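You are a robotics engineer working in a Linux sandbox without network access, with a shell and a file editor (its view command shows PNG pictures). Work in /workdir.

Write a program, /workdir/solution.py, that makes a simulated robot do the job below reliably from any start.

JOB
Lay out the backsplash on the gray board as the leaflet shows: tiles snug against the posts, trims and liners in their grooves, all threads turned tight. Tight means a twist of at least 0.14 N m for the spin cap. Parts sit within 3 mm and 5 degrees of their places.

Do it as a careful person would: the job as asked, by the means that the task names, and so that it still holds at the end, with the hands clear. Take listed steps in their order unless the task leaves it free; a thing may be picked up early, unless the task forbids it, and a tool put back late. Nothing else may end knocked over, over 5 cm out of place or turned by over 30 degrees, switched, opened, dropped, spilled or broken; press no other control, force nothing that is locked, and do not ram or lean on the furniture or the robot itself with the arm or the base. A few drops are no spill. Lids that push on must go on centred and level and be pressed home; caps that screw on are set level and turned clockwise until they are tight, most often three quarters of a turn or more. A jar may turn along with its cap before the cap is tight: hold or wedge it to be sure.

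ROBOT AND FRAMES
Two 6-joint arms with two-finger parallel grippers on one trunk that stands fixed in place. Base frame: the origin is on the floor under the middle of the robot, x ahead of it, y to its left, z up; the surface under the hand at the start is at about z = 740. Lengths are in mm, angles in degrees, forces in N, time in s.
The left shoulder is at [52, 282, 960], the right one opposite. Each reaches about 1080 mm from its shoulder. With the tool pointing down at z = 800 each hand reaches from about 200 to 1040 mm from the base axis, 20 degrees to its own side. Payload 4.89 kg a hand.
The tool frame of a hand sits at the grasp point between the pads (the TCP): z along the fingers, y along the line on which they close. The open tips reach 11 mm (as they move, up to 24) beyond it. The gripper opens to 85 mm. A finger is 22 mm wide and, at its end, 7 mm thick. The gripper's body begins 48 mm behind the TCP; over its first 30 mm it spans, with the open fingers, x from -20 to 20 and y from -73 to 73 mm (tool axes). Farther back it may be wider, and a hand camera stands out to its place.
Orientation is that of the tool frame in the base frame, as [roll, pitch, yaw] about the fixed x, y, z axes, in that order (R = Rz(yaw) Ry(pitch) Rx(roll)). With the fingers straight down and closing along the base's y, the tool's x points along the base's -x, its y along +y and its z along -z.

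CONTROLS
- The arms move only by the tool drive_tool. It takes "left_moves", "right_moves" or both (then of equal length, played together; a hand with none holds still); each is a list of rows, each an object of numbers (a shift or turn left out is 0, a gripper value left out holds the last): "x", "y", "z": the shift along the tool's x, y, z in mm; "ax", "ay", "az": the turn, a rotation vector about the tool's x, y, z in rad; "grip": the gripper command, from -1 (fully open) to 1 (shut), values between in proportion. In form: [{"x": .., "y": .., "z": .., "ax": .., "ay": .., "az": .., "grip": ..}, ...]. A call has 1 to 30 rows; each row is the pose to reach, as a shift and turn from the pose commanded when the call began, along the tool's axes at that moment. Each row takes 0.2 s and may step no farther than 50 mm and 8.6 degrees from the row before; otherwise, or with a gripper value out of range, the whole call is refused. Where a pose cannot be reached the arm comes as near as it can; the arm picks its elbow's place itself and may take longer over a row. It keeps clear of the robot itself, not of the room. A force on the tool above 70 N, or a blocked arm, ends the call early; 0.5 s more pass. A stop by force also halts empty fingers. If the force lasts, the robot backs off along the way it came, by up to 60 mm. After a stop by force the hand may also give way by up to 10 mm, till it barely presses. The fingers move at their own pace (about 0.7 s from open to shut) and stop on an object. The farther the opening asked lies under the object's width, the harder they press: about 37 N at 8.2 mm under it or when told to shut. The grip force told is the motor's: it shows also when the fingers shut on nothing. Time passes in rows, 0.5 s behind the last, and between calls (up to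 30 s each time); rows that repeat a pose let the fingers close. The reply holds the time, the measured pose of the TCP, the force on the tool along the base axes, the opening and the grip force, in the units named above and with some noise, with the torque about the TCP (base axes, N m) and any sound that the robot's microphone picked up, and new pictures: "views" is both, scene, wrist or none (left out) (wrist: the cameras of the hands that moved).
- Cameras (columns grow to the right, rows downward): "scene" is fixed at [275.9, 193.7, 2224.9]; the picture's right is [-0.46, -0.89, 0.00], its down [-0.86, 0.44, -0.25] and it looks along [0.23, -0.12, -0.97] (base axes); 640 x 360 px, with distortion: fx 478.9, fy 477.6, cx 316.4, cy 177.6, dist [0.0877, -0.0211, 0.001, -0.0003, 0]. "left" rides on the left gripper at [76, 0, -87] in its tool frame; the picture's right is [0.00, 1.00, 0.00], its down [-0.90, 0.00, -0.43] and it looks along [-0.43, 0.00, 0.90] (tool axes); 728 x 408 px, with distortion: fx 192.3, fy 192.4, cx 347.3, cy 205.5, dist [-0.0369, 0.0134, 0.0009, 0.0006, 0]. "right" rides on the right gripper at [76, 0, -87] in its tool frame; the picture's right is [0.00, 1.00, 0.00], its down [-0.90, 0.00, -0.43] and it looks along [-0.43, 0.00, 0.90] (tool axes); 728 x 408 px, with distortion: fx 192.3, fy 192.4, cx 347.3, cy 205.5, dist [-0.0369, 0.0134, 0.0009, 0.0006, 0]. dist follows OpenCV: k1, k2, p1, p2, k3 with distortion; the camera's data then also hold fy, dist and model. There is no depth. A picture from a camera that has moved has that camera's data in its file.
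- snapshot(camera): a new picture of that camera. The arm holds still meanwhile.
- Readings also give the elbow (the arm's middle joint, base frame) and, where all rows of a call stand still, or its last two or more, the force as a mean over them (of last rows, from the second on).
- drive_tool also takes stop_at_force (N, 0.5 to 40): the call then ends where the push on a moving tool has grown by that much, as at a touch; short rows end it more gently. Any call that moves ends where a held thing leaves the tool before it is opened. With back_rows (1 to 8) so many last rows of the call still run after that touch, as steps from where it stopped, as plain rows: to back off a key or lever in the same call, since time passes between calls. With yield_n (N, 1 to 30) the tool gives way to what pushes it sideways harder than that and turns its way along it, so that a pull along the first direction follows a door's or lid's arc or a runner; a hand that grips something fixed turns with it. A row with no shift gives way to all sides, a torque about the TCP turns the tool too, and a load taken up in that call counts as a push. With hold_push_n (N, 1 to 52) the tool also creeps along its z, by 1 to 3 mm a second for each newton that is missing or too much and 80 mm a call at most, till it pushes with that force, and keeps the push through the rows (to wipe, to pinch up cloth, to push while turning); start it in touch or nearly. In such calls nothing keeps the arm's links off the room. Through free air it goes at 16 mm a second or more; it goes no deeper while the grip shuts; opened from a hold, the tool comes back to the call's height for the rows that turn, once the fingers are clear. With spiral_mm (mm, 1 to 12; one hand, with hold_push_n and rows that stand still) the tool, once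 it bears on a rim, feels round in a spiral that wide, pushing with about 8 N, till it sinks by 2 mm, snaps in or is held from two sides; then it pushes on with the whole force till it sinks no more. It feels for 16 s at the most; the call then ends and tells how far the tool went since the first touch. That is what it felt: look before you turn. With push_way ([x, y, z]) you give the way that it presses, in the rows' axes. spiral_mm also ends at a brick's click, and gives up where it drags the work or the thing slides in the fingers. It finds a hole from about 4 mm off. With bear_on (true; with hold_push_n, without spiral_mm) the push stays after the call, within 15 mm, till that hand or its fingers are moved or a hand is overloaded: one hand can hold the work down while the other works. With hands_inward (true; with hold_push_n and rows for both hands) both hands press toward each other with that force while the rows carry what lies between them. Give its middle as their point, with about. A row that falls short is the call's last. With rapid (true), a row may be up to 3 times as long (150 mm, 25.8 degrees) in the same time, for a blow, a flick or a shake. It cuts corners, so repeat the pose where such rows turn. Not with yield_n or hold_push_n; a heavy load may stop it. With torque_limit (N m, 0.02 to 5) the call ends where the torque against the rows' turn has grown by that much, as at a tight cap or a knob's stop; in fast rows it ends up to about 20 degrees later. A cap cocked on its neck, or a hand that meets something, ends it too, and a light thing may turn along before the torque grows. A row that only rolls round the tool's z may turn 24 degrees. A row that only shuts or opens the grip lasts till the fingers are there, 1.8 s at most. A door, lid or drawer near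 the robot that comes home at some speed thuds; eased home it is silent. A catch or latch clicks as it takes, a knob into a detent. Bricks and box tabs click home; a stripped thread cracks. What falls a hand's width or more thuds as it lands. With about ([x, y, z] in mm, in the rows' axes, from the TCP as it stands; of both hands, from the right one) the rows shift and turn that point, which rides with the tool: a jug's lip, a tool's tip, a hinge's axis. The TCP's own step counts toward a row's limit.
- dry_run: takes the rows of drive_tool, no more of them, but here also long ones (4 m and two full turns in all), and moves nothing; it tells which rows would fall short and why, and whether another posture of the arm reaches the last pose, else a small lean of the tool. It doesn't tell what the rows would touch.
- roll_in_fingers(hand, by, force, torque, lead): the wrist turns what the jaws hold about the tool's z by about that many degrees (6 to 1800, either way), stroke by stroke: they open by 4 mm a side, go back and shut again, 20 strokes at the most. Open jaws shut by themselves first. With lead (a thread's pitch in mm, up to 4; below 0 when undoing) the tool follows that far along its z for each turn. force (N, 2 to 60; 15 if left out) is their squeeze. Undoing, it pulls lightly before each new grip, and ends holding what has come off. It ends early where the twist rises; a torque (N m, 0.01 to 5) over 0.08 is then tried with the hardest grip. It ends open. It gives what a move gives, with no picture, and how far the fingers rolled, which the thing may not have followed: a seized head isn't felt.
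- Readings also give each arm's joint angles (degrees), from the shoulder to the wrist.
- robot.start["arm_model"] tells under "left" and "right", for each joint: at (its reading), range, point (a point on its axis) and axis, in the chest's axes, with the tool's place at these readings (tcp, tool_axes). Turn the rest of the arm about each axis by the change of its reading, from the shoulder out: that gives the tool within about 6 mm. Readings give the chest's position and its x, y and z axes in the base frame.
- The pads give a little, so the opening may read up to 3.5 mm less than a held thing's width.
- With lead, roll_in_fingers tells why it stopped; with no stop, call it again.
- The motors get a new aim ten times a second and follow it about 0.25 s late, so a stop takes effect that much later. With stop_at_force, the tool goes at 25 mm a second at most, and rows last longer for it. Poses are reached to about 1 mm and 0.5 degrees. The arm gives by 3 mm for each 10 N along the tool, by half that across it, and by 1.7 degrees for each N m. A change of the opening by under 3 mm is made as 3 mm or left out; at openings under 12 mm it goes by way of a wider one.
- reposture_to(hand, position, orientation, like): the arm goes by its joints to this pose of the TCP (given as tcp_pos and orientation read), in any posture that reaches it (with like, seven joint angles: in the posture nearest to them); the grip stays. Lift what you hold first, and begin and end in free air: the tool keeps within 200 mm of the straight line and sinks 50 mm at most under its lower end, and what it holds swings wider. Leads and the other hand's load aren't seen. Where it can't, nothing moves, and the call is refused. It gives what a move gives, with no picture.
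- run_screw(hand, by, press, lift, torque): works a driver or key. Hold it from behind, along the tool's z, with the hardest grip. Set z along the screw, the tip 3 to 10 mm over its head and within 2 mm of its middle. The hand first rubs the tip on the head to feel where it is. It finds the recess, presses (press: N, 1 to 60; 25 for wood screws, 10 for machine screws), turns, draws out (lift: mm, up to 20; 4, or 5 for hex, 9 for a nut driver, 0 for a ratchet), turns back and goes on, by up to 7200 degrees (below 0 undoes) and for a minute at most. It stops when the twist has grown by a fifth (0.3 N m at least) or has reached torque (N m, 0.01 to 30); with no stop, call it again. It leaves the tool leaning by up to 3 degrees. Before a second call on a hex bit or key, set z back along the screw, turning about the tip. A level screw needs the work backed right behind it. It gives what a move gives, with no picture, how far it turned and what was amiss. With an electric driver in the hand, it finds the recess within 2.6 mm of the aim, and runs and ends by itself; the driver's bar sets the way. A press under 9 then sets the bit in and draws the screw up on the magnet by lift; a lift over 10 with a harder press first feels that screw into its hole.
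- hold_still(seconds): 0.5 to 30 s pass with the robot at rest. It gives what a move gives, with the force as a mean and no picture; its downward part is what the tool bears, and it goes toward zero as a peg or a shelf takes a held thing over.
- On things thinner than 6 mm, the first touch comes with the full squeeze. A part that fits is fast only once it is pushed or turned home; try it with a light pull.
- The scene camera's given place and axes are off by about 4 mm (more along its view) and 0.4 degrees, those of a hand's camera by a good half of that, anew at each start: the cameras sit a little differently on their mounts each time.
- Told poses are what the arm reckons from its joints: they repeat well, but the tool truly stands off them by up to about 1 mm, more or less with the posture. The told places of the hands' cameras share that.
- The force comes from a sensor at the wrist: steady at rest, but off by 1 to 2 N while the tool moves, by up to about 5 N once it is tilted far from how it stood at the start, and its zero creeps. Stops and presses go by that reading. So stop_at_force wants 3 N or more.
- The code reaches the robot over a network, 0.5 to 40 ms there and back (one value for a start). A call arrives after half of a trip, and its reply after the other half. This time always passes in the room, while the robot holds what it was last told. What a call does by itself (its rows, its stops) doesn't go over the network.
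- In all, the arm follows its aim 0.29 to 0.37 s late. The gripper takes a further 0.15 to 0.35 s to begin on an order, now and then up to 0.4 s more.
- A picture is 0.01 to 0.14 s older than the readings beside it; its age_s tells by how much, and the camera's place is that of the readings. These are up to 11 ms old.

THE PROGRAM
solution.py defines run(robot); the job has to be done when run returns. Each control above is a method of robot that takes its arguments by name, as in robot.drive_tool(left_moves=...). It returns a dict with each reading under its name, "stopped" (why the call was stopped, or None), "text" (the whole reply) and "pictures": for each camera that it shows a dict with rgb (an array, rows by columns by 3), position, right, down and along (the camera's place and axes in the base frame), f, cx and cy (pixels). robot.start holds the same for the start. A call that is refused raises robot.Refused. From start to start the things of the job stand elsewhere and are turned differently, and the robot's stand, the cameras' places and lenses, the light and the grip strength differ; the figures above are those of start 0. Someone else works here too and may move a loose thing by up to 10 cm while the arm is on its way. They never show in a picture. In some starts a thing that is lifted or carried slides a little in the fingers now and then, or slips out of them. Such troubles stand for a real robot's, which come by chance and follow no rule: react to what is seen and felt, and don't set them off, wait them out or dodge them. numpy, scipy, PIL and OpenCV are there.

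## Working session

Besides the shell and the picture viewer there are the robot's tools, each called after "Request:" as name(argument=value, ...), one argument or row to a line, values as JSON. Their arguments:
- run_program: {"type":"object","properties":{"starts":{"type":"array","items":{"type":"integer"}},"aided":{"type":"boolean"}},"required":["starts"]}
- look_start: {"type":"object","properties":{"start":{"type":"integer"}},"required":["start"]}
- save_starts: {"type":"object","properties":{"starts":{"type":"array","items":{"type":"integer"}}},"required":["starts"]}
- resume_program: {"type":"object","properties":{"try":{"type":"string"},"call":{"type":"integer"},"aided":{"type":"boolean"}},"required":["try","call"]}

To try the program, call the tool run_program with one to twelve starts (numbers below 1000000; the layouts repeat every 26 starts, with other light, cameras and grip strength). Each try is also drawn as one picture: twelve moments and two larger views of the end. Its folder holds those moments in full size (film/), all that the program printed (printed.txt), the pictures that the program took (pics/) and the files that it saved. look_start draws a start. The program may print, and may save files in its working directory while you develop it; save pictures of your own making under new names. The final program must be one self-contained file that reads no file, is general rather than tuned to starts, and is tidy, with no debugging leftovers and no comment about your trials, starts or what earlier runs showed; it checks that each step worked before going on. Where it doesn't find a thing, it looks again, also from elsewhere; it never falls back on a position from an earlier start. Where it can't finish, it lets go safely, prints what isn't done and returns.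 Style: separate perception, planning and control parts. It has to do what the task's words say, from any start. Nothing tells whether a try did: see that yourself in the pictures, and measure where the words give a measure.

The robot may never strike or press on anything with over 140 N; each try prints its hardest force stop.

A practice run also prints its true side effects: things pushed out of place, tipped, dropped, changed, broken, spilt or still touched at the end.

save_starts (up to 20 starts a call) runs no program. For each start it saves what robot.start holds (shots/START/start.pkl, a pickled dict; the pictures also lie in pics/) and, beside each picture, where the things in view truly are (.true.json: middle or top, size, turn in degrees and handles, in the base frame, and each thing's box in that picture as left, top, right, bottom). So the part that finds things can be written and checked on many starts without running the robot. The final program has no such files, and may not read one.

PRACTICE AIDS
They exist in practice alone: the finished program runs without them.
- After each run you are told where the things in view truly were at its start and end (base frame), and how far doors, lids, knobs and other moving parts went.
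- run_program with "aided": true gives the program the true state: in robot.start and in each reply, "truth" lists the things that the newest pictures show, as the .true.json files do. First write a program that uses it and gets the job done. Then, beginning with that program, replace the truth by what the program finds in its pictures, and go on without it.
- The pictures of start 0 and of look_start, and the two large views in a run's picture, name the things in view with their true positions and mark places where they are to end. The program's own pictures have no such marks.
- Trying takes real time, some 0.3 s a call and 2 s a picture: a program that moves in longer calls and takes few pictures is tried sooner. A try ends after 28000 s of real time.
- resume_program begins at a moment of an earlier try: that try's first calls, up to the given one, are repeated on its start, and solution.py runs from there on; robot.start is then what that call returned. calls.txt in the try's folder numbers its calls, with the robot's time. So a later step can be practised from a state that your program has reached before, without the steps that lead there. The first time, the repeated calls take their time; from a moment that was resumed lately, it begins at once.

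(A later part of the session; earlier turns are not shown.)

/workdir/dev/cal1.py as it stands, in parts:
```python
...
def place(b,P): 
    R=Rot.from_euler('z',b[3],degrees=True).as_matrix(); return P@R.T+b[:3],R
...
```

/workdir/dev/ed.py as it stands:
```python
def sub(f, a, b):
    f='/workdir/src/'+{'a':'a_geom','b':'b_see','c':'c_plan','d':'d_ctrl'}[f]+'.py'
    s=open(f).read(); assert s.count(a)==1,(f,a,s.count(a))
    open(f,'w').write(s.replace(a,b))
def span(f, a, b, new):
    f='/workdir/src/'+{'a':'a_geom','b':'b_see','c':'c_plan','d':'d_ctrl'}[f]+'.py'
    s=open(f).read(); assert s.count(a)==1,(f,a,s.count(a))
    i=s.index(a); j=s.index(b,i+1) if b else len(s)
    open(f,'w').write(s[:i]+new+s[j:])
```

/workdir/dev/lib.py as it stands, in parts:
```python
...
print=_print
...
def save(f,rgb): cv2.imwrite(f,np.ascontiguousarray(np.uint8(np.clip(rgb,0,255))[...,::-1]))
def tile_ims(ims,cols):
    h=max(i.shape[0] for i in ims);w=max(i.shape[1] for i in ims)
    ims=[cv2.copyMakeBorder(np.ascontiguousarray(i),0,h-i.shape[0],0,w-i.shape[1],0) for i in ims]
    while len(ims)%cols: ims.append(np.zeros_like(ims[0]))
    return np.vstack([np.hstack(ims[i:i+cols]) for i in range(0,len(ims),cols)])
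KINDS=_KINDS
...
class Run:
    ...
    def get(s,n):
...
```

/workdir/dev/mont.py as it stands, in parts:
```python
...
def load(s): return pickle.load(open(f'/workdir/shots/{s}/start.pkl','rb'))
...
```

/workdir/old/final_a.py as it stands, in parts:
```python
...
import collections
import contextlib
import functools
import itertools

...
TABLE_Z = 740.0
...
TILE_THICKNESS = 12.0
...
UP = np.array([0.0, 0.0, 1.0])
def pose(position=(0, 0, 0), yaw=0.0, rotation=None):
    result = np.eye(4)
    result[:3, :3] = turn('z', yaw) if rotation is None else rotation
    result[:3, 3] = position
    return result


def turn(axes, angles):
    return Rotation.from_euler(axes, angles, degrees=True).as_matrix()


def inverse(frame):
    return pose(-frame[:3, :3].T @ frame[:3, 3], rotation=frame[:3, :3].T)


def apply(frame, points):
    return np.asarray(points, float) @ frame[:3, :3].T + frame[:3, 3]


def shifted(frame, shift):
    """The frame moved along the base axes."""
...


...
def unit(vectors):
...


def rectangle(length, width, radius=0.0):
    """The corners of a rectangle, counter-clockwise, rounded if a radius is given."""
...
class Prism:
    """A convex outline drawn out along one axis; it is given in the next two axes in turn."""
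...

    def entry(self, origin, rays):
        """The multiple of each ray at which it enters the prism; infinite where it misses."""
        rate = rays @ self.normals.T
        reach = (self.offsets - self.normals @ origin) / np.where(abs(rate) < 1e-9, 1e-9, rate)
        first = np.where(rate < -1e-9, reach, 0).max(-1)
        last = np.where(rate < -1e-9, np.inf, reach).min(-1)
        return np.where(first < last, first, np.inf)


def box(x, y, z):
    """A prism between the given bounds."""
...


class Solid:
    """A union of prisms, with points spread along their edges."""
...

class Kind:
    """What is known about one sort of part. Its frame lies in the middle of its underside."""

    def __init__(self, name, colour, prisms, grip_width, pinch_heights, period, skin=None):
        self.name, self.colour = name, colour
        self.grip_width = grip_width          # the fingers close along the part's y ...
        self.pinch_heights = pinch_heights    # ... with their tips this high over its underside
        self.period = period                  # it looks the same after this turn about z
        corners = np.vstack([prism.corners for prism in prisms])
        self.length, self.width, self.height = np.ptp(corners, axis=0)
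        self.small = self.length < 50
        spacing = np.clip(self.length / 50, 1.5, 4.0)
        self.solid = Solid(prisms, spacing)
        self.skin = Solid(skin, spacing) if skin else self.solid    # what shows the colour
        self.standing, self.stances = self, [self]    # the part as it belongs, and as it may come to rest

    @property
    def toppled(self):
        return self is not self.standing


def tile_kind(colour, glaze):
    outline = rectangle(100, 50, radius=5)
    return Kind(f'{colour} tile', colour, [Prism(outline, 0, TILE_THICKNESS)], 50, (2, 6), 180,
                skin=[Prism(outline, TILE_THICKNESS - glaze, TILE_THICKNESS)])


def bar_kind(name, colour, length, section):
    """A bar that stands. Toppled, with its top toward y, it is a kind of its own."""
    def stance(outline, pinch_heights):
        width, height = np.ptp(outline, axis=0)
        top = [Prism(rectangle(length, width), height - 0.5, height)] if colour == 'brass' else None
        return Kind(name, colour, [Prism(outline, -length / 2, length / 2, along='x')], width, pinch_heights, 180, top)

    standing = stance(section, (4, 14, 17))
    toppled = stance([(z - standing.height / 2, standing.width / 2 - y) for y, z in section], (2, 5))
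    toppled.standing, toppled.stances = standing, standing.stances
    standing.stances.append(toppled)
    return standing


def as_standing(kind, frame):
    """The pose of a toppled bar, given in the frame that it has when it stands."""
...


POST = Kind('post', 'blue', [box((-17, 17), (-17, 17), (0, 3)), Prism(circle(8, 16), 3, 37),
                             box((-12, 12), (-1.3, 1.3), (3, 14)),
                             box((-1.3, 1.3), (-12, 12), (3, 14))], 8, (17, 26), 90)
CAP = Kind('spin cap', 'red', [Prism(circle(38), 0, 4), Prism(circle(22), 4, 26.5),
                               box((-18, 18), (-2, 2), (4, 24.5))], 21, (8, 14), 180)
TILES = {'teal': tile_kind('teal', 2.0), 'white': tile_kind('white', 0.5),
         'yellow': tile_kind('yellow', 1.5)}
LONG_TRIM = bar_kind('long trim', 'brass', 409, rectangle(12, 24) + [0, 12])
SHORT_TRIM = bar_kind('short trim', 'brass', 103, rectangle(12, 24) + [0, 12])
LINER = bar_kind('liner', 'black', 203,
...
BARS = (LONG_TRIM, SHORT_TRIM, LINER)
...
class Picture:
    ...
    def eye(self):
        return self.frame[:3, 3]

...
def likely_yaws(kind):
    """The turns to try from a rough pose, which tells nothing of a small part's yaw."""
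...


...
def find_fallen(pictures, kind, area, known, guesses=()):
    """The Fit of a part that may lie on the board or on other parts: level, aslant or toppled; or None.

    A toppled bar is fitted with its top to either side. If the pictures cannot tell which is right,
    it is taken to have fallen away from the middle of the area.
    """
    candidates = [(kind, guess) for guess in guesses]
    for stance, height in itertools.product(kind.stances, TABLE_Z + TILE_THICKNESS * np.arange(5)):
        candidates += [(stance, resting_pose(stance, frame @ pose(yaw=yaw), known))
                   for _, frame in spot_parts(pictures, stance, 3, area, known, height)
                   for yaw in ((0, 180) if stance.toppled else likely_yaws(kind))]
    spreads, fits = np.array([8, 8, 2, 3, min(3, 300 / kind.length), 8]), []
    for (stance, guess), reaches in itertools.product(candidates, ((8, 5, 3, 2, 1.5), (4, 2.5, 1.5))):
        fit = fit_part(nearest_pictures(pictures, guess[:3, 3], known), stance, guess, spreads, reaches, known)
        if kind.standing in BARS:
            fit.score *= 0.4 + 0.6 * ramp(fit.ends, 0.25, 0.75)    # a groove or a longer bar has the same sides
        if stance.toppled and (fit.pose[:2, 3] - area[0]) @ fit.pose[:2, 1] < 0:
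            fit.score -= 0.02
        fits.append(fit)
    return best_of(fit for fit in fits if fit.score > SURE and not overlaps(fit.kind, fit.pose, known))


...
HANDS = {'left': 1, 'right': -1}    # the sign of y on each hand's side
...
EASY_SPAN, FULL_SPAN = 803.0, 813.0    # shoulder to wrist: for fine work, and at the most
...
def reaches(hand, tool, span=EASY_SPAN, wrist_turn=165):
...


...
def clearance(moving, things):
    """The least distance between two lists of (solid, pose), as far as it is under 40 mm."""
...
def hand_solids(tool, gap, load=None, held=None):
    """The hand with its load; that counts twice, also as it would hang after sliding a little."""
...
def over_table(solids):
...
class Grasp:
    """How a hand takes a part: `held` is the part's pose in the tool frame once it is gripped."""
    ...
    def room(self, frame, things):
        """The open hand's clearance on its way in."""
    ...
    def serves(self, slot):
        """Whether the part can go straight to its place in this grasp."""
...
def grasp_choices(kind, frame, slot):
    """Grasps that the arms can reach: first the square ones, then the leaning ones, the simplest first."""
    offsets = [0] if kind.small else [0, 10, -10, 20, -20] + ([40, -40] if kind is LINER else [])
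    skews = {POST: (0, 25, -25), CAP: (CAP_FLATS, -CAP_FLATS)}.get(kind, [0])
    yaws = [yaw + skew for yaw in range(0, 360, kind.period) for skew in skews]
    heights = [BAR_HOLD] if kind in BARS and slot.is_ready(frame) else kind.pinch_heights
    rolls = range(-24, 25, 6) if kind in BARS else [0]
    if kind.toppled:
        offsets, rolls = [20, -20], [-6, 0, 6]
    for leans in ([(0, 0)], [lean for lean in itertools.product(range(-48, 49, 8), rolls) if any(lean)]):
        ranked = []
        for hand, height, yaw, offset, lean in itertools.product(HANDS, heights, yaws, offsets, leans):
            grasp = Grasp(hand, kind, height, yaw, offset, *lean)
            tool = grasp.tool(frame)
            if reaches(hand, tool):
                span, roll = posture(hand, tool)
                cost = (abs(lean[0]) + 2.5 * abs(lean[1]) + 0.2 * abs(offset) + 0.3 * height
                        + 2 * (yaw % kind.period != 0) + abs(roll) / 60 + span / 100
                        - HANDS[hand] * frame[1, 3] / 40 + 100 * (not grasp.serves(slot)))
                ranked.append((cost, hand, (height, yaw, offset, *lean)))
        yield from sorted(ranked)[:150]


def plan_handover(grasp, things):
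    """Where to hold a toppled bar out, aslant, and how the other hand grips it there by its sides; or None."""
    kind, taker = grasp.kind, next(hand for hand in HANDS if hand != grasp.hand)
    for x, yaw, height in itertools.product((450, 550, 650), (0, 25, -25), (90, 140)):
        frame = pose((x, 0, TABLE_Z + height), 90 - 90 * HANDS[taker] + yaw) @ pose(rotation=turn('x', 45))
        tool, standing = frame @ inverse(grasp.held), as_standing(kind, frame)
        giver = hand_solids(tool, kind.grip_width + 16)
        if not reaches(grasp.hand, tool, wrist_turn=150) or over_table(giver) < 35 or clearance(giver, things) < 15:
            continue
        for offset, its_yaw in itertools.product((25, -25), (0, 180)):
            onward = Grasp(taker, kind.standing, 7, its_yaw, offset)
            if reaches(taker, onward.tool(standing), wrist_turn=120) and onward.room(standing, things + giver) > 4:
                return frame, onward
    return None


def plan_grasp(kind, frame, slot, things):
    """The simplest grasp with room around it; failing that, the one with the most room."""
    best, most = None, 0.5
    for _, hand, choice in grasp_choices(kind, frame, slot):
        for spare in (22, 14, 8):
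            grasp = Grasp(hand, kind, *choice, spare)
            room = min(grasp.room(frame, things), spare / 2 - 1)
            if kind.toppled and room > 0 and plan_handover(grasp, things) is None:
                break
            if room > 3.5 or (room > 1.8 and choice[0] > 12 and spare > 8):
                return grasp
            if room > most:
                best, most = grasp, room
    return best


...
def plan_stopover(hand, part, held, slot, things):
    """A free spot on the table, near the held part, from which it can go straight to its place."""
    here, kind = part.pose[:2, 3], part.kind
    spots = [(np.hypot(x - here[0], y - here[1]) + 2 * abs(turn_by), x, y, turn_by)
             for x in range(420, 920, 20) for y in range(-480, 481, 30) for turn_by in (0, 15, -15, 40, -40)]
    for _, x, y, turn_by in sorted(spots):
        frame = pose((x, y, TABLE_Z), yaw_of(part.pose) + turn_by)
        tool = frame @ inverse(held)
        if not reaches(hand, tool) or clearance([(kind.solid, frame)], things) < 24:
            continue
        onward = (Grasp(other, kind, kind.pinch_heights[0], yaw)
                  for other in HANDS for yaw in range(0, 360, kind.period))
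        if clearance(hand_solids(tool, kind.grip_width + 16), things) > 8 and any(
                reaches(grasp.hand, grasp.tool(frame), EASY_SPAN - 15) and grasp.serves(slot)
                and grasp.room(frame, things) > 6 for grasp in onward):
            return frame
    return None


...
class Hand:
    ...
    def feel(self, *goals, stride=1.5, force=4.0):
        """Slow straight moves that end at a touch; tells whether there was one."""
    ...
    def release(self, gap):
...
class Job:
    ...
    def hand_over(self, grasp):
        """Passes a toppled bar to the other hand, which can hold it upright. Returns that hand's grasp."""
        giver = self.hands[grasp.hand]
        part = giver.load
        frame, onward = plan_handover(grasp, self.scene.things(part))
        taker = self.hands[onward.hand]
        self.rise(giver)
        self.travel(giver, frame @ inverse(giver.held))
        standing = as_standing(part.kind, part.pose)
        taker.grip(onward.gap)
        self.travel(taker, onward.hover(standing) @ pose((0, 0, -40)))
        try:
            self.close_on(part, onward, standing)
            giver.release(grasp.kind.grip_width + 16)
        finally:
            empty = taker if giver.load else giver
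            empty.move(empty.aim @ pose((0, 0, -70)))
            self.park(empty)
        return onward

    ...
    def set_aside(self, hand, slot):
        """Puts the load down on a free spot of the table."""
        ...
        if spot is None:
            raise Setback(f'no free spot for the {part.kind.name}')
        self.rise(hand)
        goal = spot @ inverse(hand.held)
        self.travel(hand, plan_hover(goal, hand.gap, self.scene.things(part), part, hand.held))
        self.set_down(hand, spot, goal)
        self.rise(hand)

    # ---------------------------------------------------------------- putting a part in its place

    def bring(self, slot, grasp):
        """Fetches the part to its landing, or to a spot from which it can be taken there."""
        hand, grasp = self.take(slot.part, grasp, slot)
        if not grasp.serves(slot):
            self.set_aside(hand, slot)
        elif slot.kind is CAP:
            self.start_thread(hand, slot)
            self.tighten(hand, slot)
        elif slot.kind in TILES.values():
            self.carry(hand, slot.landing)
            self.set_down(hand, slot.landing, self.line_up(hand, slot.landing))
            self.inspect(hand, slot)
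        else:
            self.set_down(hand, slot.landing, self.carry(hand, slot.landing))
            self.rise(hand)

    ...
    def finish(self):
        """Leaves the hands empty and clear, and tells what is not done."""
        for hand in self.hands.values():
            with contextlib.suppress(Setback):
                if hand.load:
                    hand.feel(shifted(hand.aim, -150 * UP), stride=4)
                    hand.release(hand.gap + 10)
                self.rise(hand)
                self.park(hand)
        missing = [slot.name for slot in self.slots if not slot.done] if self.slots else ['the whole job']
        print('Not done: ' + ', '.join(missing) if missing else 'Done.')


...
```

View /workdir/tmp/a.png

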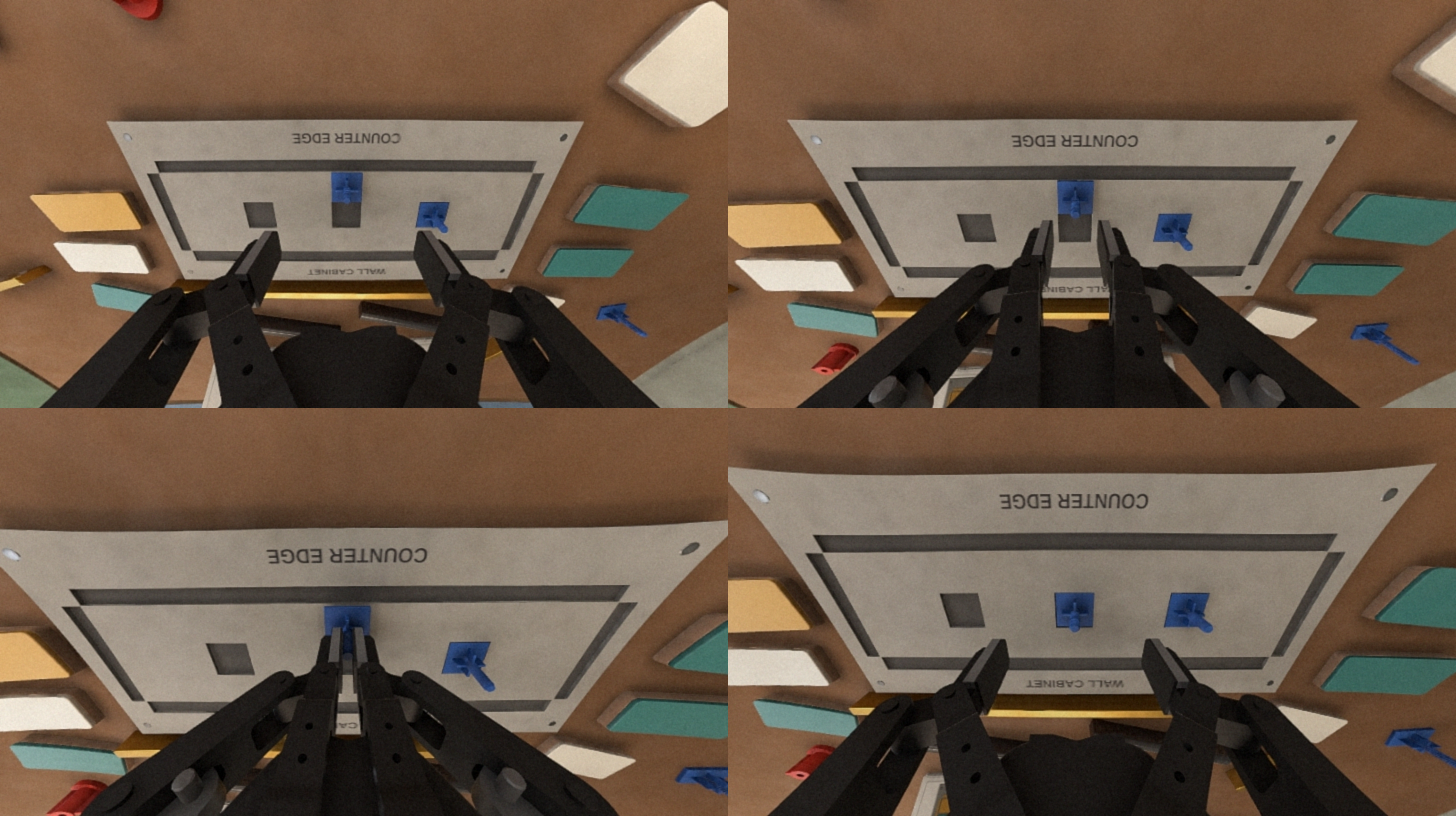

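```bash
cd /workdir && cd dev && python3 -c "
from lib import *
ims=[cv2.imread(f'../runs/029_start79/film/{n}.png')[...,::-1] for n in ('05_253s','06_318s')]
print(ims[0].shape)
save('../tmp/b.png',tile_ims(ims,2))
"
```

```text
(400, 640, 3)
```

```bash
cd /workdir && cd dev && ls ../runs/029_start79/pics | grep png | sed -n 28,50p | tr '\n' ' '; python3 -c "
from lib import *
ims=[cv2.imread(f'../runs/029_start79/pics/{n}.png')[...,::-1] for n in ('166_left','169_left','193_right','214_left')]
save('../tmp/a.png',tile_ims(ims,2))
"; for n in 166_left 169_left 193_right 214_left; do python3 -c "
import json;d=json.load(open('../runs/029_start79/pics/${n}.json'));print('$n',d['position'],d['along'])"; done; sed -n 226,262p ../runs/029_start79/calls.txt | tr '\n' ';'
```

```text
139_right.png 146_right.png 162_right.png 166_left.png 169_left.png 193_right.png 214_left.png 216_left.png 218_left.png 220_left.png 222_left.png 224_left.png 228_right.png 230_right.png 232_right.png 234_right.png 239_right.png 241_right.png 243_right.png 246_right.png 248_right.png 251_left.png 253_left.png 166_left [799.8, 416.7, 942.1] [0.4053, 0.1354, -0.9041]
169_left [799.6, 416.4, 910.6] [0.405, 0.1426, -0.9031]
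193_right [446.3, -118.8, 957.6] [0.4261, -0.0024, -0.9047]
214_left [414.6, 552.3, 982.1] [0.1436, -0.4074, -0.9018]
226 381.2 s snapshot;227 382.9 s drive_tool;228 382.9 s snapshot;229 388.7 s drive_tool;230 388.7 s snapshot;231 390.4 s drive_tool;232 391.5 s drive_tool;233 394.0 s drive_tool;234 394.0 s snapshot;235 396.7 s drive_tool;236 396.8 s snapshot;237 399.5 s drive_tool;238 399.5 s snapshot;239 417.8 s drive_tool;240 417.9 s snapshot;241 419.8 s drive_tool;242 419.9 s snapshot;243 424.3 s drive_tool;244 427.2 s drive_tool;245 427.2 s snapshot;246 429.2 s drive_tool;247 429.2 s snapshot;248 430.9 s drive_tool;249 431.0 s snapshot;250 434.4 s drive_tool;251 437.3 s drive_tool;252 437.4 s snapshot;253 439.3 s drive_tool;254 439.3 s snapshot;255 441.0 s drive_tool;256 441.1 s snapshot;257 465.4 s drive_tool;258 467.5 s drive_tool;259 467.6 s snapshot;260 469.7 s drive_tool;261 469.8 s snapshot;262 471.9 s drive_tool;
```

View /workdir/tmp/a.png

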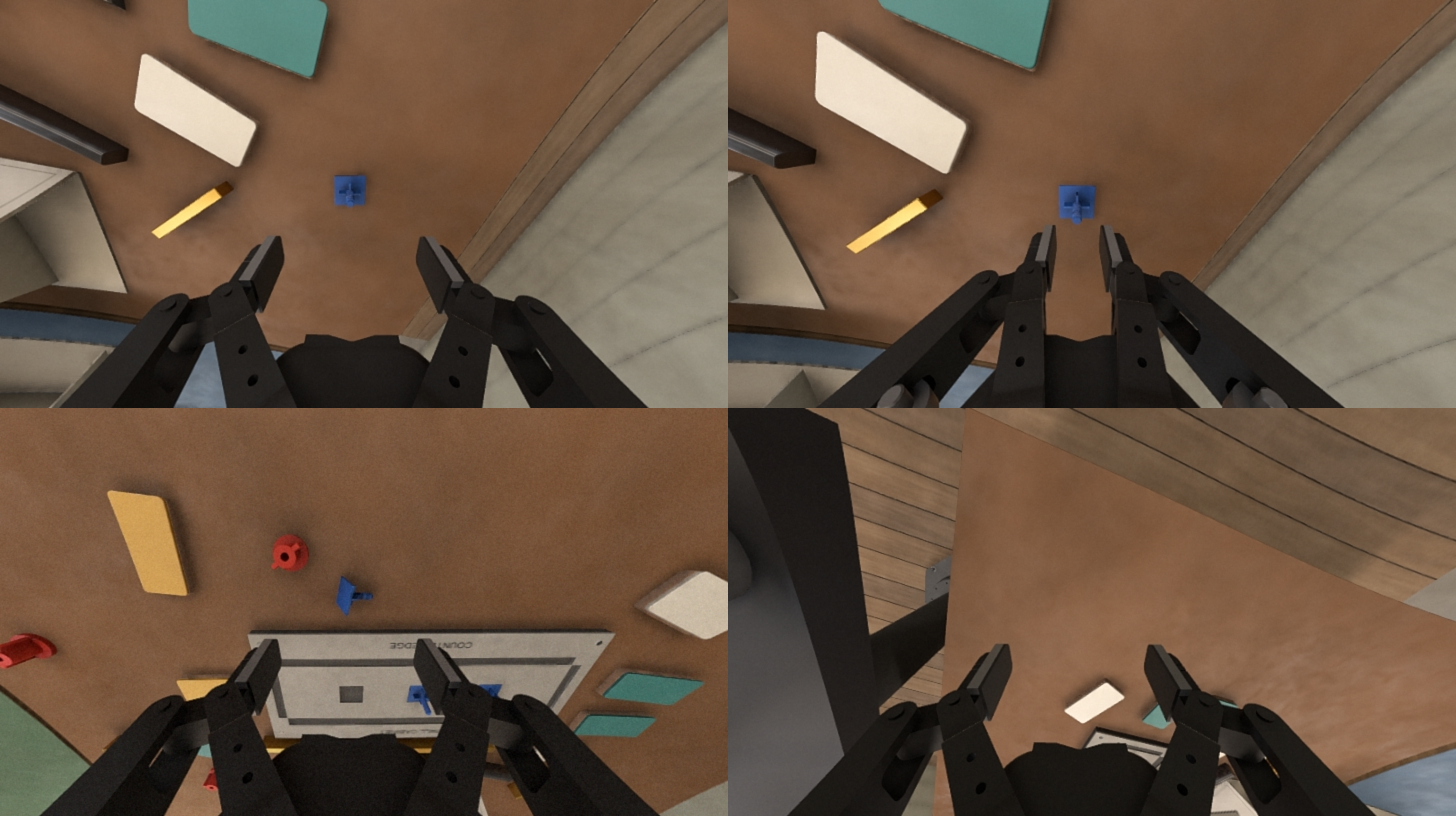

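```bash
cd /workdir && for r in $(ls runs | sed 's/_start.*//' | sort -u | awk '$1>=17'); do n=$(ls -d runs/${r}_* | wc -l); echo "$r ($n): $(cat runs/${r}_*/printed.txt 2>/dev/null | sed 's/^\[[0-9]*\] //; s/^[^:]*: //' | grep -v '^Done' | cut -c1-60 | sort | uniq -c | sort -rn | head -8 | tr -s ' ' | tr '\n' ';')"; done
```

```text
017 (12):  17 the fingers missed the spin cap; 4 the left spin cap does not go onto its post; 1 the yellow tile slipped out of the fingers; 1 the white tile slipped out of the fingers; 1 the teal tile slipped out of the fingers; 1 the short trim slipped out of the fingers; 1 the short trim did not go in; 1 the middle spin cap does not go onto its post;
018 (12):  24 no free way for the left hand; 3 the white tile slipped out of the fingers; 3 the teal tile slipped out of the fingers; 2 the short trim slipped out of the fingers; 1 the yellow tile slipped out of the fingers; 1 the right liner could not be fitted; 1 the long trim slipped out of the fingers; 1 the liner slipped out of the fingers;
019 (12):  13 no teal tile can be gripped; 4 the teal tile slipped out of the fingers; 3 the post slipped out of the fingers; 2 the post is not where it was; 1 the yellow tile slipped out of the fingers; 1 the long trim slipped out of the fingers; 1 the back tile 4 (teal) could not be fitted; 1 back tile 4 (teal), left spin cap, middle spin cap, right sp;
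020 (12):  11 the long trim does not stay in sight; 6 the short trim is not where it was; 6 the fingers missed the long trim; 5 the fingers met something beside the long trim; 3 the teal tile slipped out of the fingers; 3 the fingers missed the short trim; 2 the yellow tile slipped out of the fingers; 2 the long trim slipped out of the fingers;
021 (1): 
022 (1): 
023 (1): 
024 (12):  11 no short trim can be gripped; 5 the fingers met something beside the yellow tile; 2 the short trim slipped out of the fingers; 2 the long trim did not go in; 2 the liner slipped out of the fingers; 1 the white tile slipped out of the fingers; 1 the teal tile slipped out of the fingers; 1 the right short trim could not be fitted;
025 (1):  1 front tile 4 (yellow), back tile 1 (white), back tile 2 (yel;
026 (1):  1 front tile 4 (yellow), back tile 1 (white), back tile 2 (yel;
027 (1):  1 the long trim does not sit right;
028 (12):  3 the liner slipped out of the fingers; 2 the yellow tile slipped out of the fingers; 2 the white tile slipped out of the fingers; 2 the short trim slipped out of the fingers; 2 the fingers missed the long trim; 1 the teal tile slipped out of the fingers; 1 the post slipped out of the fingers; 1 the post did not go in;
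029 (12):  10 the post is not where it was; 3 no post was found; 2 the post slipped out of the fingers; 1 the white tile slipped out of the fingers; 1 the teal tile slipped out of the fingers; 1 the short trim slipped out of the fingers; 1 the right post could not be fitted; 1 the long trim slipped out of the fingers;
030 (1):  1 the post slipped out of the fingers; 1 right post, front tile 1 (teal), front tile 2 (white), front; 1 end;
```

```bash
cd /workdir && grep -h "traced" runs/02[4-8]_*/log.txt | cut -c1-150 | head -50; echo; grep -h "slid" runs/02[4-8]_*/log.txt | cut -c1-100 | head -40; df -h /workdir | tail -1
```

```text
[297 478] traced yellow tile  (94, array([ 535.39, -205.28,  740.35]), 2, np.float64(1.0)) T[-0.2 -0.7  0. ] y-0.3 t0
[322 534] traced yellow tile  (94, array([ 534.2 , -205.12,  739.41]), 2, np.float64(0.93)) T[ 1.2 -0.8  0. ] y-0.3 t0
[344 588] traced yellow tile  (94, array([ 534.45, -205.16,  739.53]), 2, np.float64(0.96)) T[ 0.9 -0.8  0. ] y-0.2 t0
[366 642] traced yellow tile  (94, array([ 535.36, -205.23,  740.64]), 1, np.float64(1.0)) T[-0.2 -0.8  0. ] y-0.3 t0
[388 695] traced yellow tile  (94, array([ 534.49, -205.12,  739.29]), 1, np.float64(0.96)) T[ 0.8 -0.8  0. ] y-0.3 t0
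[962 1638] traced liner  (90, array([926.54,  53.34, 738.74]), 10, np.float64(0.9)) T[-1.5 -0.5  1.4] y0.3 t0
[791 1312] traced long trim TOPPLED (-94, array([824.27, -28.78, 750.54]), 1, np.float64(0.96)) T[1.4 0.9 0. ] y-0.2 t90
[887 1486] traced liner  (90, array([903.22, 149.83, 742.53]), 10, np.float64(0.92)) T[-0.2 -0.1 -2.4] y0.6 t0
[409 654] traced teal tile  (95, array([ 886.62, -328.47,  739.63]), 1, np.float64(1.0)) T[ 1.3 -0.5  0. ] y0.6 t0
[101 183] traced post  (-14, array([612.79, -63.72, 751.3 ]), 1, np.float64(1.0)) T[ 1.3 -0.3  0.5] y-0.1 t0
[783 1356] traced short trim TOPPLED (-88, array([1078.69, -351.12,  739.57]), 1, np.float64(0.99)) T[1.7 3.2 0. ] y0.3 t90
[791 1377] traced short trim TOPPLED (92, array([1078.23, -351.01,  740.46]), 1, np.float64(0.99)) T[1.7 3.  0. ] y0.3 t90
[799 1398] traced short trim TOPPLED (-88, array([1078.57, -351.08,  739.8 ]), 1, np.float64(0.99)) T[1.7 3.1 0. ] y0.3 t90
[807 1419] traced short trim TOPPLED (-88, array([1078.84, -350.98,  739.28]), 1, np.float64(0.99)) T[1.6 3.  0. ] y0.3 t90
[815 1439] traced short trim TOPPLED (-88, array([1078.53, -351.08,  739.85]), 1, np.float64(0.99)) T[1.8 3.1 0. ] y0.2 t90
[823 1460] traced short trim TOPPLED (-88, array([1078.49, -351.1 ,  739.94]), 1, np.float64(0.99)) T[1.7 3.1 0. ] y0.3 t90
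[831 1481] traced short trim TOPPLED (92, array([1078.25, -351.03,  740.12]), 1, np.float64(0.99)) T[1.9 3.  0. ] y0.2 t90
[839 1502] traced short trim TOPPLED (-88, array([1078.48, -351.15,  739.87]), 1, np.float64(0.99)) T[1.7 3.1 0. ] y0.3 t90
[847 1523] traced short trim TOPPLED (-88, array([1078.51, -351.1 ,  739.89]), 1, np.float64(0.99)) T[1.6 3.1 0. ] y0.3 t90
[855 1544] traced short trim TOPPLED (-88, array([1078.53, -351.11,  739.95]), 1, np.float64(0.99)) T[1.6 3.1 0. ] y0.2 t90
[863 1565] traced short trim TOPPLED (-88, array([1078.48, -351.08,  740.1 ]), 1, np.float64(0.99)) T[1.6 3.1 0. ] y0.2 t90
[871 1586] traced short trim TOPPLED (-88, array([1078.74, -351.1 ,  739.3 ]), 1, np.float64(1.0)) T[1.7 3.1 0. ] y0.1 t90
[170 262] traced post  (7, array([ 686.68, -141.09,  751.11]), 0, np.float64(0.99)) T[-0.5 -0.9  0.5] y-0.2 t0
[243 375] traced white tile  (65, array([537.72, 293.34, 738.66]), 0, np.float64(1.0)) T[2.5 0.6 0. ] y-0.2 t0
[767 1236] traced short trim TOPPLED (-85, array([ 877.72, -334.99,  738.51]), 1, np.float64(0.99)) T[-0.1  0.   0. ] y0.1 t90
[54 520] traced yellow tile  (98, array([ 524.65, -199.24,  739.58]), 0, np.float64(1.0)) T[ 0.4 -0.8  0. ] y0.1 t0
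[64 542] traced yellow tile  (108, array([ 490.75, -237.32,  739.24]), 0, np.float64(1.0)) T[ 0.4 -0.6  0. ] y0.3 t0
[10 1379] traced short trim TOPPLED (-120, array([ 964.58, -352.2 ,  738.42]), 0, np.float64(0.99)) T[0.8 3.2 0. ] y-0.0 t90
[140 1584] traced long trim  (90, array([669.67, -12.49, 747.55]), 0, np.float64(0.97)) T[0.6 1.7 0. ] y0.2 t0
[891 1460] traced liner  (90, array([789.89, -61.6 , 751.08]), 0, np.float64(0.83)) T[ 1.1 -0.4 -2. ] y0.4 t13
[813 1330] traced liner  (90, array([742.64, 142.36, 748.59]), 1, np.float64(0.68)) T[-0.4 -0.1  0. ] y0.1 t0
[144 232] traced post  (11, array([774.9 , 137.67, 751.31]), 1, np.float64(0.96)) T[-0.8  1.4  0.5] y-0.2 t0
[781 1292] traced short trim  (178, array([ 837.06, -294.56,  739.46]), 0, np.float64(1.0)) T[-0.9  0.6  0. ] y-0.5 t0
[329 480] traced white tile  (90, array([774.25, 194.1 , 751.37]), 0, np.float64(1.0)) T[0.8 0.9 0. ] y0.1 t0
[885 1415] traced liner TOPPLED (-103, array([914.57, 234.82, 740.7 ]), 1, np.float64(0.97)) T[ 0.4 -0.8  0. ] y0.4 t90
[270 440] traced white tile  (100, array([ 802.54, -372.68,  739.62]), 1, np.float64(1.0)) T[ 0.6 -0.3  0. ] y0.3 t0
[398 636] traced yellow tile  (109, array([ 577.38, -380.75,  739.56]), 1, np.float64(1.0)) T[-0.3  0.8  0. ] y-0.4 t0
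[417 666] traced yellow tile  (108, array([ 576.6 , -382.03,  740.38]), 0, np.float64(1.0)) T[-0.7  1.   0. ] y-0.3 t0
[506 801] traced teal tile  (93, array([802.54, 242.73, 739.79]), 1, np.float64(0.99)) T[0.3 1.3 0. ] y-0.3 t0
[783 1331] traced short trim  (16, array([992.29, 272.75, 739.32]), 2, np.float64(1.0)) T[0.7 2.  0. ] y0.5 t0
[925 1530] traced long trim TOPPLED (-87, array([ 895.73, -103.04,  738.68]), 1, np.float64(0.99)) T[0.7 0.2 0. ] y0.3 t90
[948 1592] traced long trim TOPPLED (-88, array([ 904.8 , -102.72,  738.45]), 0, np.float64(0.99)) T[0.5 0.6 0. ] y0.5 t90
[971 1653] traced long trim TOPPLED (-87, array([ 906.23, -102.2 ,  738.57]), 1, np.float64(0.99)) T[ 0.3 -0.   0. ] y0.3 t90

[498 870]    slid (0, 0, 3) 0.91 75
[253 406]    slid (0, 0, 3) 0.79 67
[419 668]    slid (0, 0, 3) 0.98 77
[464 745]    slid (0, 0, 3) 0.73 18
[178 280]    slid (0, 0, 3) 0.93 75
[298 450]    slid (0, 0, 3) 0.96 80
[290 462]    slid (0, 0, 3) 0.96 83
[423 678]    slid (4, 0, 3) 0.9 77
[193 327]    slid (0, 0, 3) 0.94 77
[325 514]    slid (0, 0, 3) 0.95 81
[411 624]    slid (0, 0, 3) 0.94 75
[294 458]    slid (0, 0, 3) 0.85 70
[626 1021]    slid (0, 0, -4) 0.93 20
[266 431]    slid (0, 0, 3) 0.96 76
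[369 591]    slid (0, 0, 3) 0.91 72
[331 513]    slid (0, 0, 3) 1.0 82
[533 876]    slid (0, 0, -4) 0.82 19
[285 445]    slid (0, 0, 3) 0.96 80
[287 446]    slid (0, 0, 3) 0.93 76
[375 580]    slid (0, 0, 3) 0.95 81
[551 895]    slid (0, 0, -4) 0.86 20
[295 465]    slid (0, 0, 3) 0.95 78
[362 565]    slid (0, 0, 3) 0.86 71
[316 479]    slid (0, 0, 3) 0.84 70
[190 320]    slid (0, 0, 3) 0.94 79
[321 522]    slid (0, 0, 3) 0.72 62
[321 522]    slid (0, 0, 6) 0.95 79
[356 574]    slid (0, 0, 3) 0.99 83
/dev/vda        252G   12G   70G  15% /
```

```bash
cd /workdir && grep -l "TOPPLED" runs/0*/log.txt | while read f; do echo "$f: $(grep -h 'TOPPLED' $f | head -1 | cut -c1-130)"; grep -h "audit" $f | grep -v " t0$" | grep " t[0-9]" | cut -c1-140 | tail -3; done; grep -h " t1[0-9][0-9]" runs/0*/log.txt | head
```

```text
runs/021_start45/log.txt: [6 1289] traced long trim TOPPLED (-97, array([841.71,  86.05, 738.07]), 1, np.float64(0.98)) T[1.4 1.  2. ] y-0.0 t90
runs/022_start29/log.txt: [12 1047] traced short trim TOPPLED (-71, array([ 866.77, -319.99,  738.13]), 1, np.float64(1.0)) T[3.3 1.  1.9] y-0.2 t90
[317 1513] audit left short trim 0.7 [-0.27 -0.39 -0.21  0.08  0.11 -0.35] T[-0.4 12.8  7.6] y0.3 t180
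[317 1513] audit right short trim 0.98 [-0.47 -0.17 -0.54  0.14 -0.01  0.06] T[ 242.5 -145.5  -14.8] y-71.0 t90
runs/023_start29/log.txt: [21 1271] traced liner TOPPLED (-110, array([658.13, 413.86, 739.26]), 2, np.float64(0.87)) T[0.3 2.2 0. ] y0.1 t90
runs/024_start47/log.txt: [791 1312] traced long trim TOPPLED (-94, array([824.27, -28.78, 750.54]), 1, np.float64(0.96)) T[1.4 0.9 0. ] y-0.2 t90
runs/024_start51/log.txt: [783 1356] traced short trim TOPPLED (-88, array([1078.69, -351.12,  739.57]), 1, np.float64(0.99)) T[1.7 3.2 0. ] y0.3 t90
runs/024_start54/log.txt: [767 1236] traced short trim TOPPLED (-85, array([ 877.72, -334.99,  738.51]), 1, np.float64(0.99)) T[-0.1  0.   0. ] y0.1 t90
runs/027_start51/log.txt: [10 1379] traced short trim TOPPLED (-120, array([ 964.58, -352.2 ,  738.42]), 0, np.float64(0.99)) T[0.8 3.2 0. ] y-0.0 t90
runs/028_start65/log.txt: [885 1415] traced liner TOPPLED (-103, array([914.57, 234.82, 740.7 ]), 1, np.float64(0.97)) T[ 0.4 -0.8  0. ] y0.4 t90
runs/028_start67/log.txt: [925 1530] traced long trim TOPPLED (-87, array([ 895.73, -103.04,  738.68]), 1, np.float64(0.99)) T[0.7 0.2 0. ] y0.3 t90
[95 1208] take short trim left [628.29 264.83 752.  ] -180 gap 34.0 height 16.0 lean 0 T[0.7 1.2 0. ] y0.8 t180
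[100 1214] held [-0.57  0.09 -0.08 -0.01 -0.21  0.  ] T[0.7 0.8 0.3] y-0.2 t180
[111 1226] inspect 1.0 [ 0.25  0.33 -0.41  0.03  0.2  -0.19] T[-0.4 12.8  7.6] y0.3 t180
[133 1273] take short trim left [450.7  -11.86 827.67] 0 gap 34.0 height 7.0 lean 45 T[178.3 268.4 -68.2] y0.1 t180
[317 1513] audit left short trim 0.7 [-0.27 -0.39 -0.21  0.08  0.11 -0.35] T[-0.4 12.8  7.6] y0.3 t180
```

```bash
cd /workdir && python3 - <<'E'
import json,glob
f=sorted(glob.glob('shots/*/pics/*scene*.true.json')+glob.glob('shots/*/*scene*.true.json'))[0]
d=json.load(open(f)); d=d if isinstance(d,list) else d.get('things',d)
seen=set()
for t in d:
    if t['name'] not in seen: seen.add(t['name']); print(t)
E
```

```text
{'name': 'leveling post', 'centre': [655.0, 512.0, 758.0], 'size': [34.0, 34.0, 37.0], 'yaw': -70.0, 'tilt': 0, 'foot_top_z': [740.0, 777.0]}
{'name': 'teal glazed tile', 'centre': [672.0, 360.0, 746.0], 'size': [100.0, 50.0, 12.0], 'yaw': -90.0, 'tilt': 0, 'foot_top_z': [740.0, 752.0], 'box': [193, 206, 211, 219]}
{'name': 'white glazed tile', 'centre': [748.0, -267.0, 746.0], 'size': [100.0, 50.0, 12.0], 'yaw': 88.0, 'tilt': 0, 'foot_top_z': [740.0, 752.0], 'box': [359, 95, 392, 119]}
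{'name': 'yellow glazed tile', 'centre': [676.0, -253.0, 746.0], 'size': [100.0, 50.0, 12.0], 'yaw': -85.0, 'tilt': 0, 'foot_top_z': [740.0, 752.0], 'box': [365, 114, 398, 141]}
{'name': 'brass edge trim', 'centre': [822.0, 14.0, 752.0], 'size': [409.0, 12.0, 24.0], 'yaw': -85.0, 'tilt': 0, 'foot_top_z': [740.0, 764.0], 'box': [233, 91, 342, 159]}
{'name': 'pencil liner', 'centre': [911.0, 141.0, 752.0], 'size': [203.0, 16.0, 24.0], 'yaw': -99.0, 'tilt': 0, 'foot_top_z': [740.0, 764.0], 'box': [211, 106, 273, 132]}
{'name': 'short end trim', 'centre': [930.0, 453.0, 752.0], 'size': [103.0, 12.0, 24.0], 'yaw': -168.0, 'tilt': 0, 'foot_top_z': [740.0, 764.0], 'box': [138, 142, 162, 170]}
```

```bash
cd /workdir && mkdir -p old/src_v4 && cp src/*.py old/src_v4/ && cd dev && python3 - <<'E'
from ed import *
sub('a','import contextlib\n','import contextlib\nimport copy\n')
sub('a','''    def entry(self, origin, rays):
        """The multiple of each ray''','''    def moved(self, frame):
        other = copy.copy(self)
        other.corners, other.normals = apply(frame, self.corners), self.normals @ frame[:3, :3].T
        other.offsets = (other.normals @ other.corners.T).max(1)
        return other

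    def entry(self, origin, rays):
        """The multiple of each ray''')
span('a','class Kind:','POST = Kind(','''class Kind:
    """What is known about one sort of part. Its frame lies in the middle of its underside."""

    def __init__(self, name, colour, prisms, grip_width, pinch_heights, period, glaze=None):
        self.name, self.colour, self.glaze = name, colour, glaze
        self.grip_width = grip_width          # the fingers close along the part's y ...
        self.pinch_heights = pinch_heights    # ... with their tips this high over its underside
        self.period = period                  # it looks the same after this turn about z
        corners = np.vstack([prism.corners for prism in prisms])
        self.length, self.width, self.height = np.ptp(corners, axis=0)
        self.small = self.length < 50
        spacing = np.clip(self.length / 50, 1.5, 4.0)
        self.solid = self.skin = Solid(prisms, spacing)    # the skin is what shows the colour
        if glaze:
            self.skin = Solid([Prism(corners[:, :2], self.height - glaze, self.height)], spacing)
        self.standing, self.stances = self, [self]    # the part as it belongs, and as it may come to rest
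        self.righting = np.eye(4)                     # the frame that it has when it stands, in this one

    @property
    def toppled(self):
        return self is not self.standing

    def may_topple(self, rotation, pinch_heights, period):
        """Adds how the part lies after this turn, as a kind of its own."""
        corners = self.solid.corners @ rotation.T
        low, high = corners.min(0), corners.max(0)
        righting = pose(-np.r_[(low + high)[:2] / 2, low[2]], rotation=rotation)
        lying = Kind(self.name, self.colour, [prism.moved(righting) for prism in self.solid.prisms],
                     high[1] - low[1], pinch_heights, period, self.glaze)
        lying.standing, lying.stances, lying.righting = self, self.stances, righting
        self.stances.append(lying)
        return self


def tile_kind(colour, glaze):
    body = Prism(rectangle(100, 50, radius=5), 0, TILE_THICKNESS)
    return Kind(f'{colour} tile', colour, [body], 50, (2, 6), 180, glaze)


def bar_kind(name, colour, length, section, glaze=None):
    body = Prism(section, -length / 2, length / 2, along='x')
    standing = Kind(name, colour, [body], np.ptp(section, axis=0)[0], (4, 14, 17), 180, glaze)
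    return standing.may_topple(turn('x', -90), (2, 5), 180)


''')
sub('a','''box((-1.3, 1.3), (-12, 12), (3, 14))], 8, (17, 26), 90)
''','''box((-1.3, 1.3), (-12, 12), (3, 14))], 8, (17, 26), 90)
POST.may_topple(turn('y', 111), (8, 14), 360)    # onto an edge of its foot and the tip of its stem
''')
sub('a',"409, rectangle(12, 24) + [0, 12])","409, rectangle(12, 24) + [0, 12], 0.5)")
sub('a',"103, rectangle(12, 24) + [0, 12])","103, rectangle(12, 24) + [0, 12], 0.5)")

sub('b','''    A toppled bar is fitted with its top to either side. If the pictures cannot tell which is right,
    it is taken to have fallen away from the middle of the area.''','''    If the pictures cannot tell to which side the top of a toppled part lies,
    it is taken to have fallen away from the middle of the area.''')
sub('b',"for yaw in ((0, 180) if stance.toppled else likely_yaws(kind))]","for yaw in ((0, 180) if stance.toppled and kind in BARS else likely_yaws(stance))]")
sub('b',"(fit.pose[:2, 3] - area[0]) @ fit.pose[:2, 1] < 0:","(fit.pose[:2, 3] - area[0]) @ (fit.pose @ stance.righting)[:2, 2] < 0:")

sub('c','''        offsets, rolls = [20, -20], [-6, 0, 6]
''','''        offsets, yaws, rolls = [-16] if kind.standing is POST else [20, -20], [0, 180], [-6, 0, 6]
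''')
sub('c','''+ 2 * (yaw % kind.period != 0) +''','''+ 2 * (yaw % 90 != 0) +''')
span('c','def plan_handover(','def plan_grasp(','''def plan_handover(grasp, things):
    """Where to hold a toppled part out, half way upright, and how the other hand grips it there; or None."""
    kind, taker = grasp.kind, next(hand for hand in HANDS if hand != grasp.hand)
    top = kind.righting[:3, 2]
    half_way = Rotation.from_rotvec(unit(np.cross(top, UP)) * np.arccos(top[2]) / 2).as_matrix()
    facing = 90 * HANDS[taker] - np.degrees(np.arctan2(top[1], top[0]))
    holds = ([(19, yaw, 0) for yaw in (0, 180, 90, 270)] if kind.standing is POST else
             [(7, yaw, offset) for offset in (25, -25) for yaw in (0, 180)])
    for x, yaw, height in itertools.product((450, 550, 650), (0, 25, -25), (90, 140)):
        frame = pose((x, 0, TABLE_Z + height), facing + yaw) @ pose(rotation=half_way)
        tool, standing = frame @ inverse(grasp.held), frame @ kind.righting
        giver = hand_solids(tool, kind.grip_width + 16)
        if not reaches(grasp.hand, tool, wrist_turn=150) or over_table(giver) < 35 or clearance(giver, things) < 15:
            continue
        for onward in (Grasp(taker, kind.standing, *hold) for hold in holds):
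            if (reaches(taker, onward.tool(standing), wrist_turn=120) and onward.room(standing, things + giver) > 4
                    and over_table(hand_solids(onward.tool(standing), onward.gap)) > 35):
                return frame, onward
    return None


''')
sub('c','''    """A free spot on the table, near the held part, from which it can go straight to its place."""''','''    """A free spot on the table, near the held part, from which it can go on toward its place."""''')
sub('c','''                reaches(grasp.hand, grasp.tool(frame), EASY_SPAN - 15) and grasp.serves(slot)
''','''                reaches(grasp.hand, grasp.tool(frame), EASY_SPAN - 15) and (kind.toppled or grasp.serves(slot))
''')

sub('d','"""Passes a toppled bar to','"""Passes a toppled part to')
sub('d',"standing = as_standing(part.kind, part.pose)","standing = part.pose @ part.kind.righting")
sub('d','''    # ---------------------------------------------------------------- putting a part in its place
''','''    def let_go(self, hand):
        """The last resort: lowers the load where it is, until it touches, and opens the fingers."""
        part = hand.load
        hand.feel(shifted(hand.aim, (TABLE_Z - 5 - part.pose[2, 3]) * UP), stride=4)
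        hand.release(hand.gap + 10)
        part.lost = True

    # ---------------------------------------------------------------- putting a part in its place
''')
sub('d','''                    self.set_aside(hand, slot)
            with contextlib.suppress(Setback):
''','''                    self.set_aside(hand, slot)
            with contextlib.suppress(Setback):
                if hand.load:
                    self.let_go(hand)
            with contextlib.suppress(Setback):
''')
sub('d','''                    hand.feel(shifted(hand.aim, -150 * UP), stride=4)
                    hand.release(hand.gap + 10)
''','''                    self.let_go(hand)
''')
E
cat > t37.py <<'E'
from lib import *
import importlib.util
spec=importlib.util.spec_from_file_location('old','/workdir/old/final_a.py'); old=importlib.util.module_from_spec(spec); spec.loader.exec_module(old)
olds={k.name+'*'*k.toppled:k for q in [old.POST,old.CAP,*old.TILES.values(),*old.BARS] for k in q.stances}
srt=lambda a:a[np.lexsort(np.round(a,3).T)]
for n,k in KINDS.items():
    o=olds.get(n)
    print(n,np.round([k.length,k.width,k.height,k.grip_width],1),k.small,len(k.skin.points),o and (len(o.skin.points),np.abs(srt(o.solid.corners)-srt(k.solid.corners)).max().round(3), o.skin.corners.shape==k.skin.corners.shape and np.abs(srt(o.skin.corners)-srt(k.skin.corners)).max().round(3), k.toppled and abs(old.as_standing(o,np.eye(4))-k.righting).max().round(3)))
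E
python3 t37.py
```

```text
post [34. 34. 37.  8.] True 792 (792, np.float64(0.0), np.float64(0.0), False)
post* [42.1 34.  32.9 34. ] True 792 None
spin cap [38.  38.  26.5 21. ] True 932 (932, np.float64(0.0), np.float64(0.0), False)
teal tile [100.  50.  12.  50.] False 300 (300, np.float64(0.0), np.float64(0.0), False)
white tile [100.  50.  12.  50.] False 300 (300, np.float64(0.0), np.float64(0.0), False)
yellow tile [100.  50.  12.  50.] False 300 (300, np.float64(0.0), np.float64(0.0), False)
long trim [409.  12.  24.  12.] False 424 (424, np.float64(0.0), np.float64(0.0), False)
long trim* [409.  24.  12.  24.] False 436 (436, np.float64(0.0), np.float64(0.0), np.float64(0.0))
short trim [103.  12.  24.  12.] False 228 (228, np.float64(0.0), np.float64(0.0), False)
short trim* [103.  24.  12.  24.] False 252 (252, np.float64(0.0), np.float64(0.0), np.float64(0.0))
liner [203.  16.  24.  16.] False 448 (448, np.float64(0.0), np.float64(0.0), False)
liner* [203.  24.  16.  24.] False 448 (448, np.float64(0.0), np.float64(0.0), np.float64(0.0))
```

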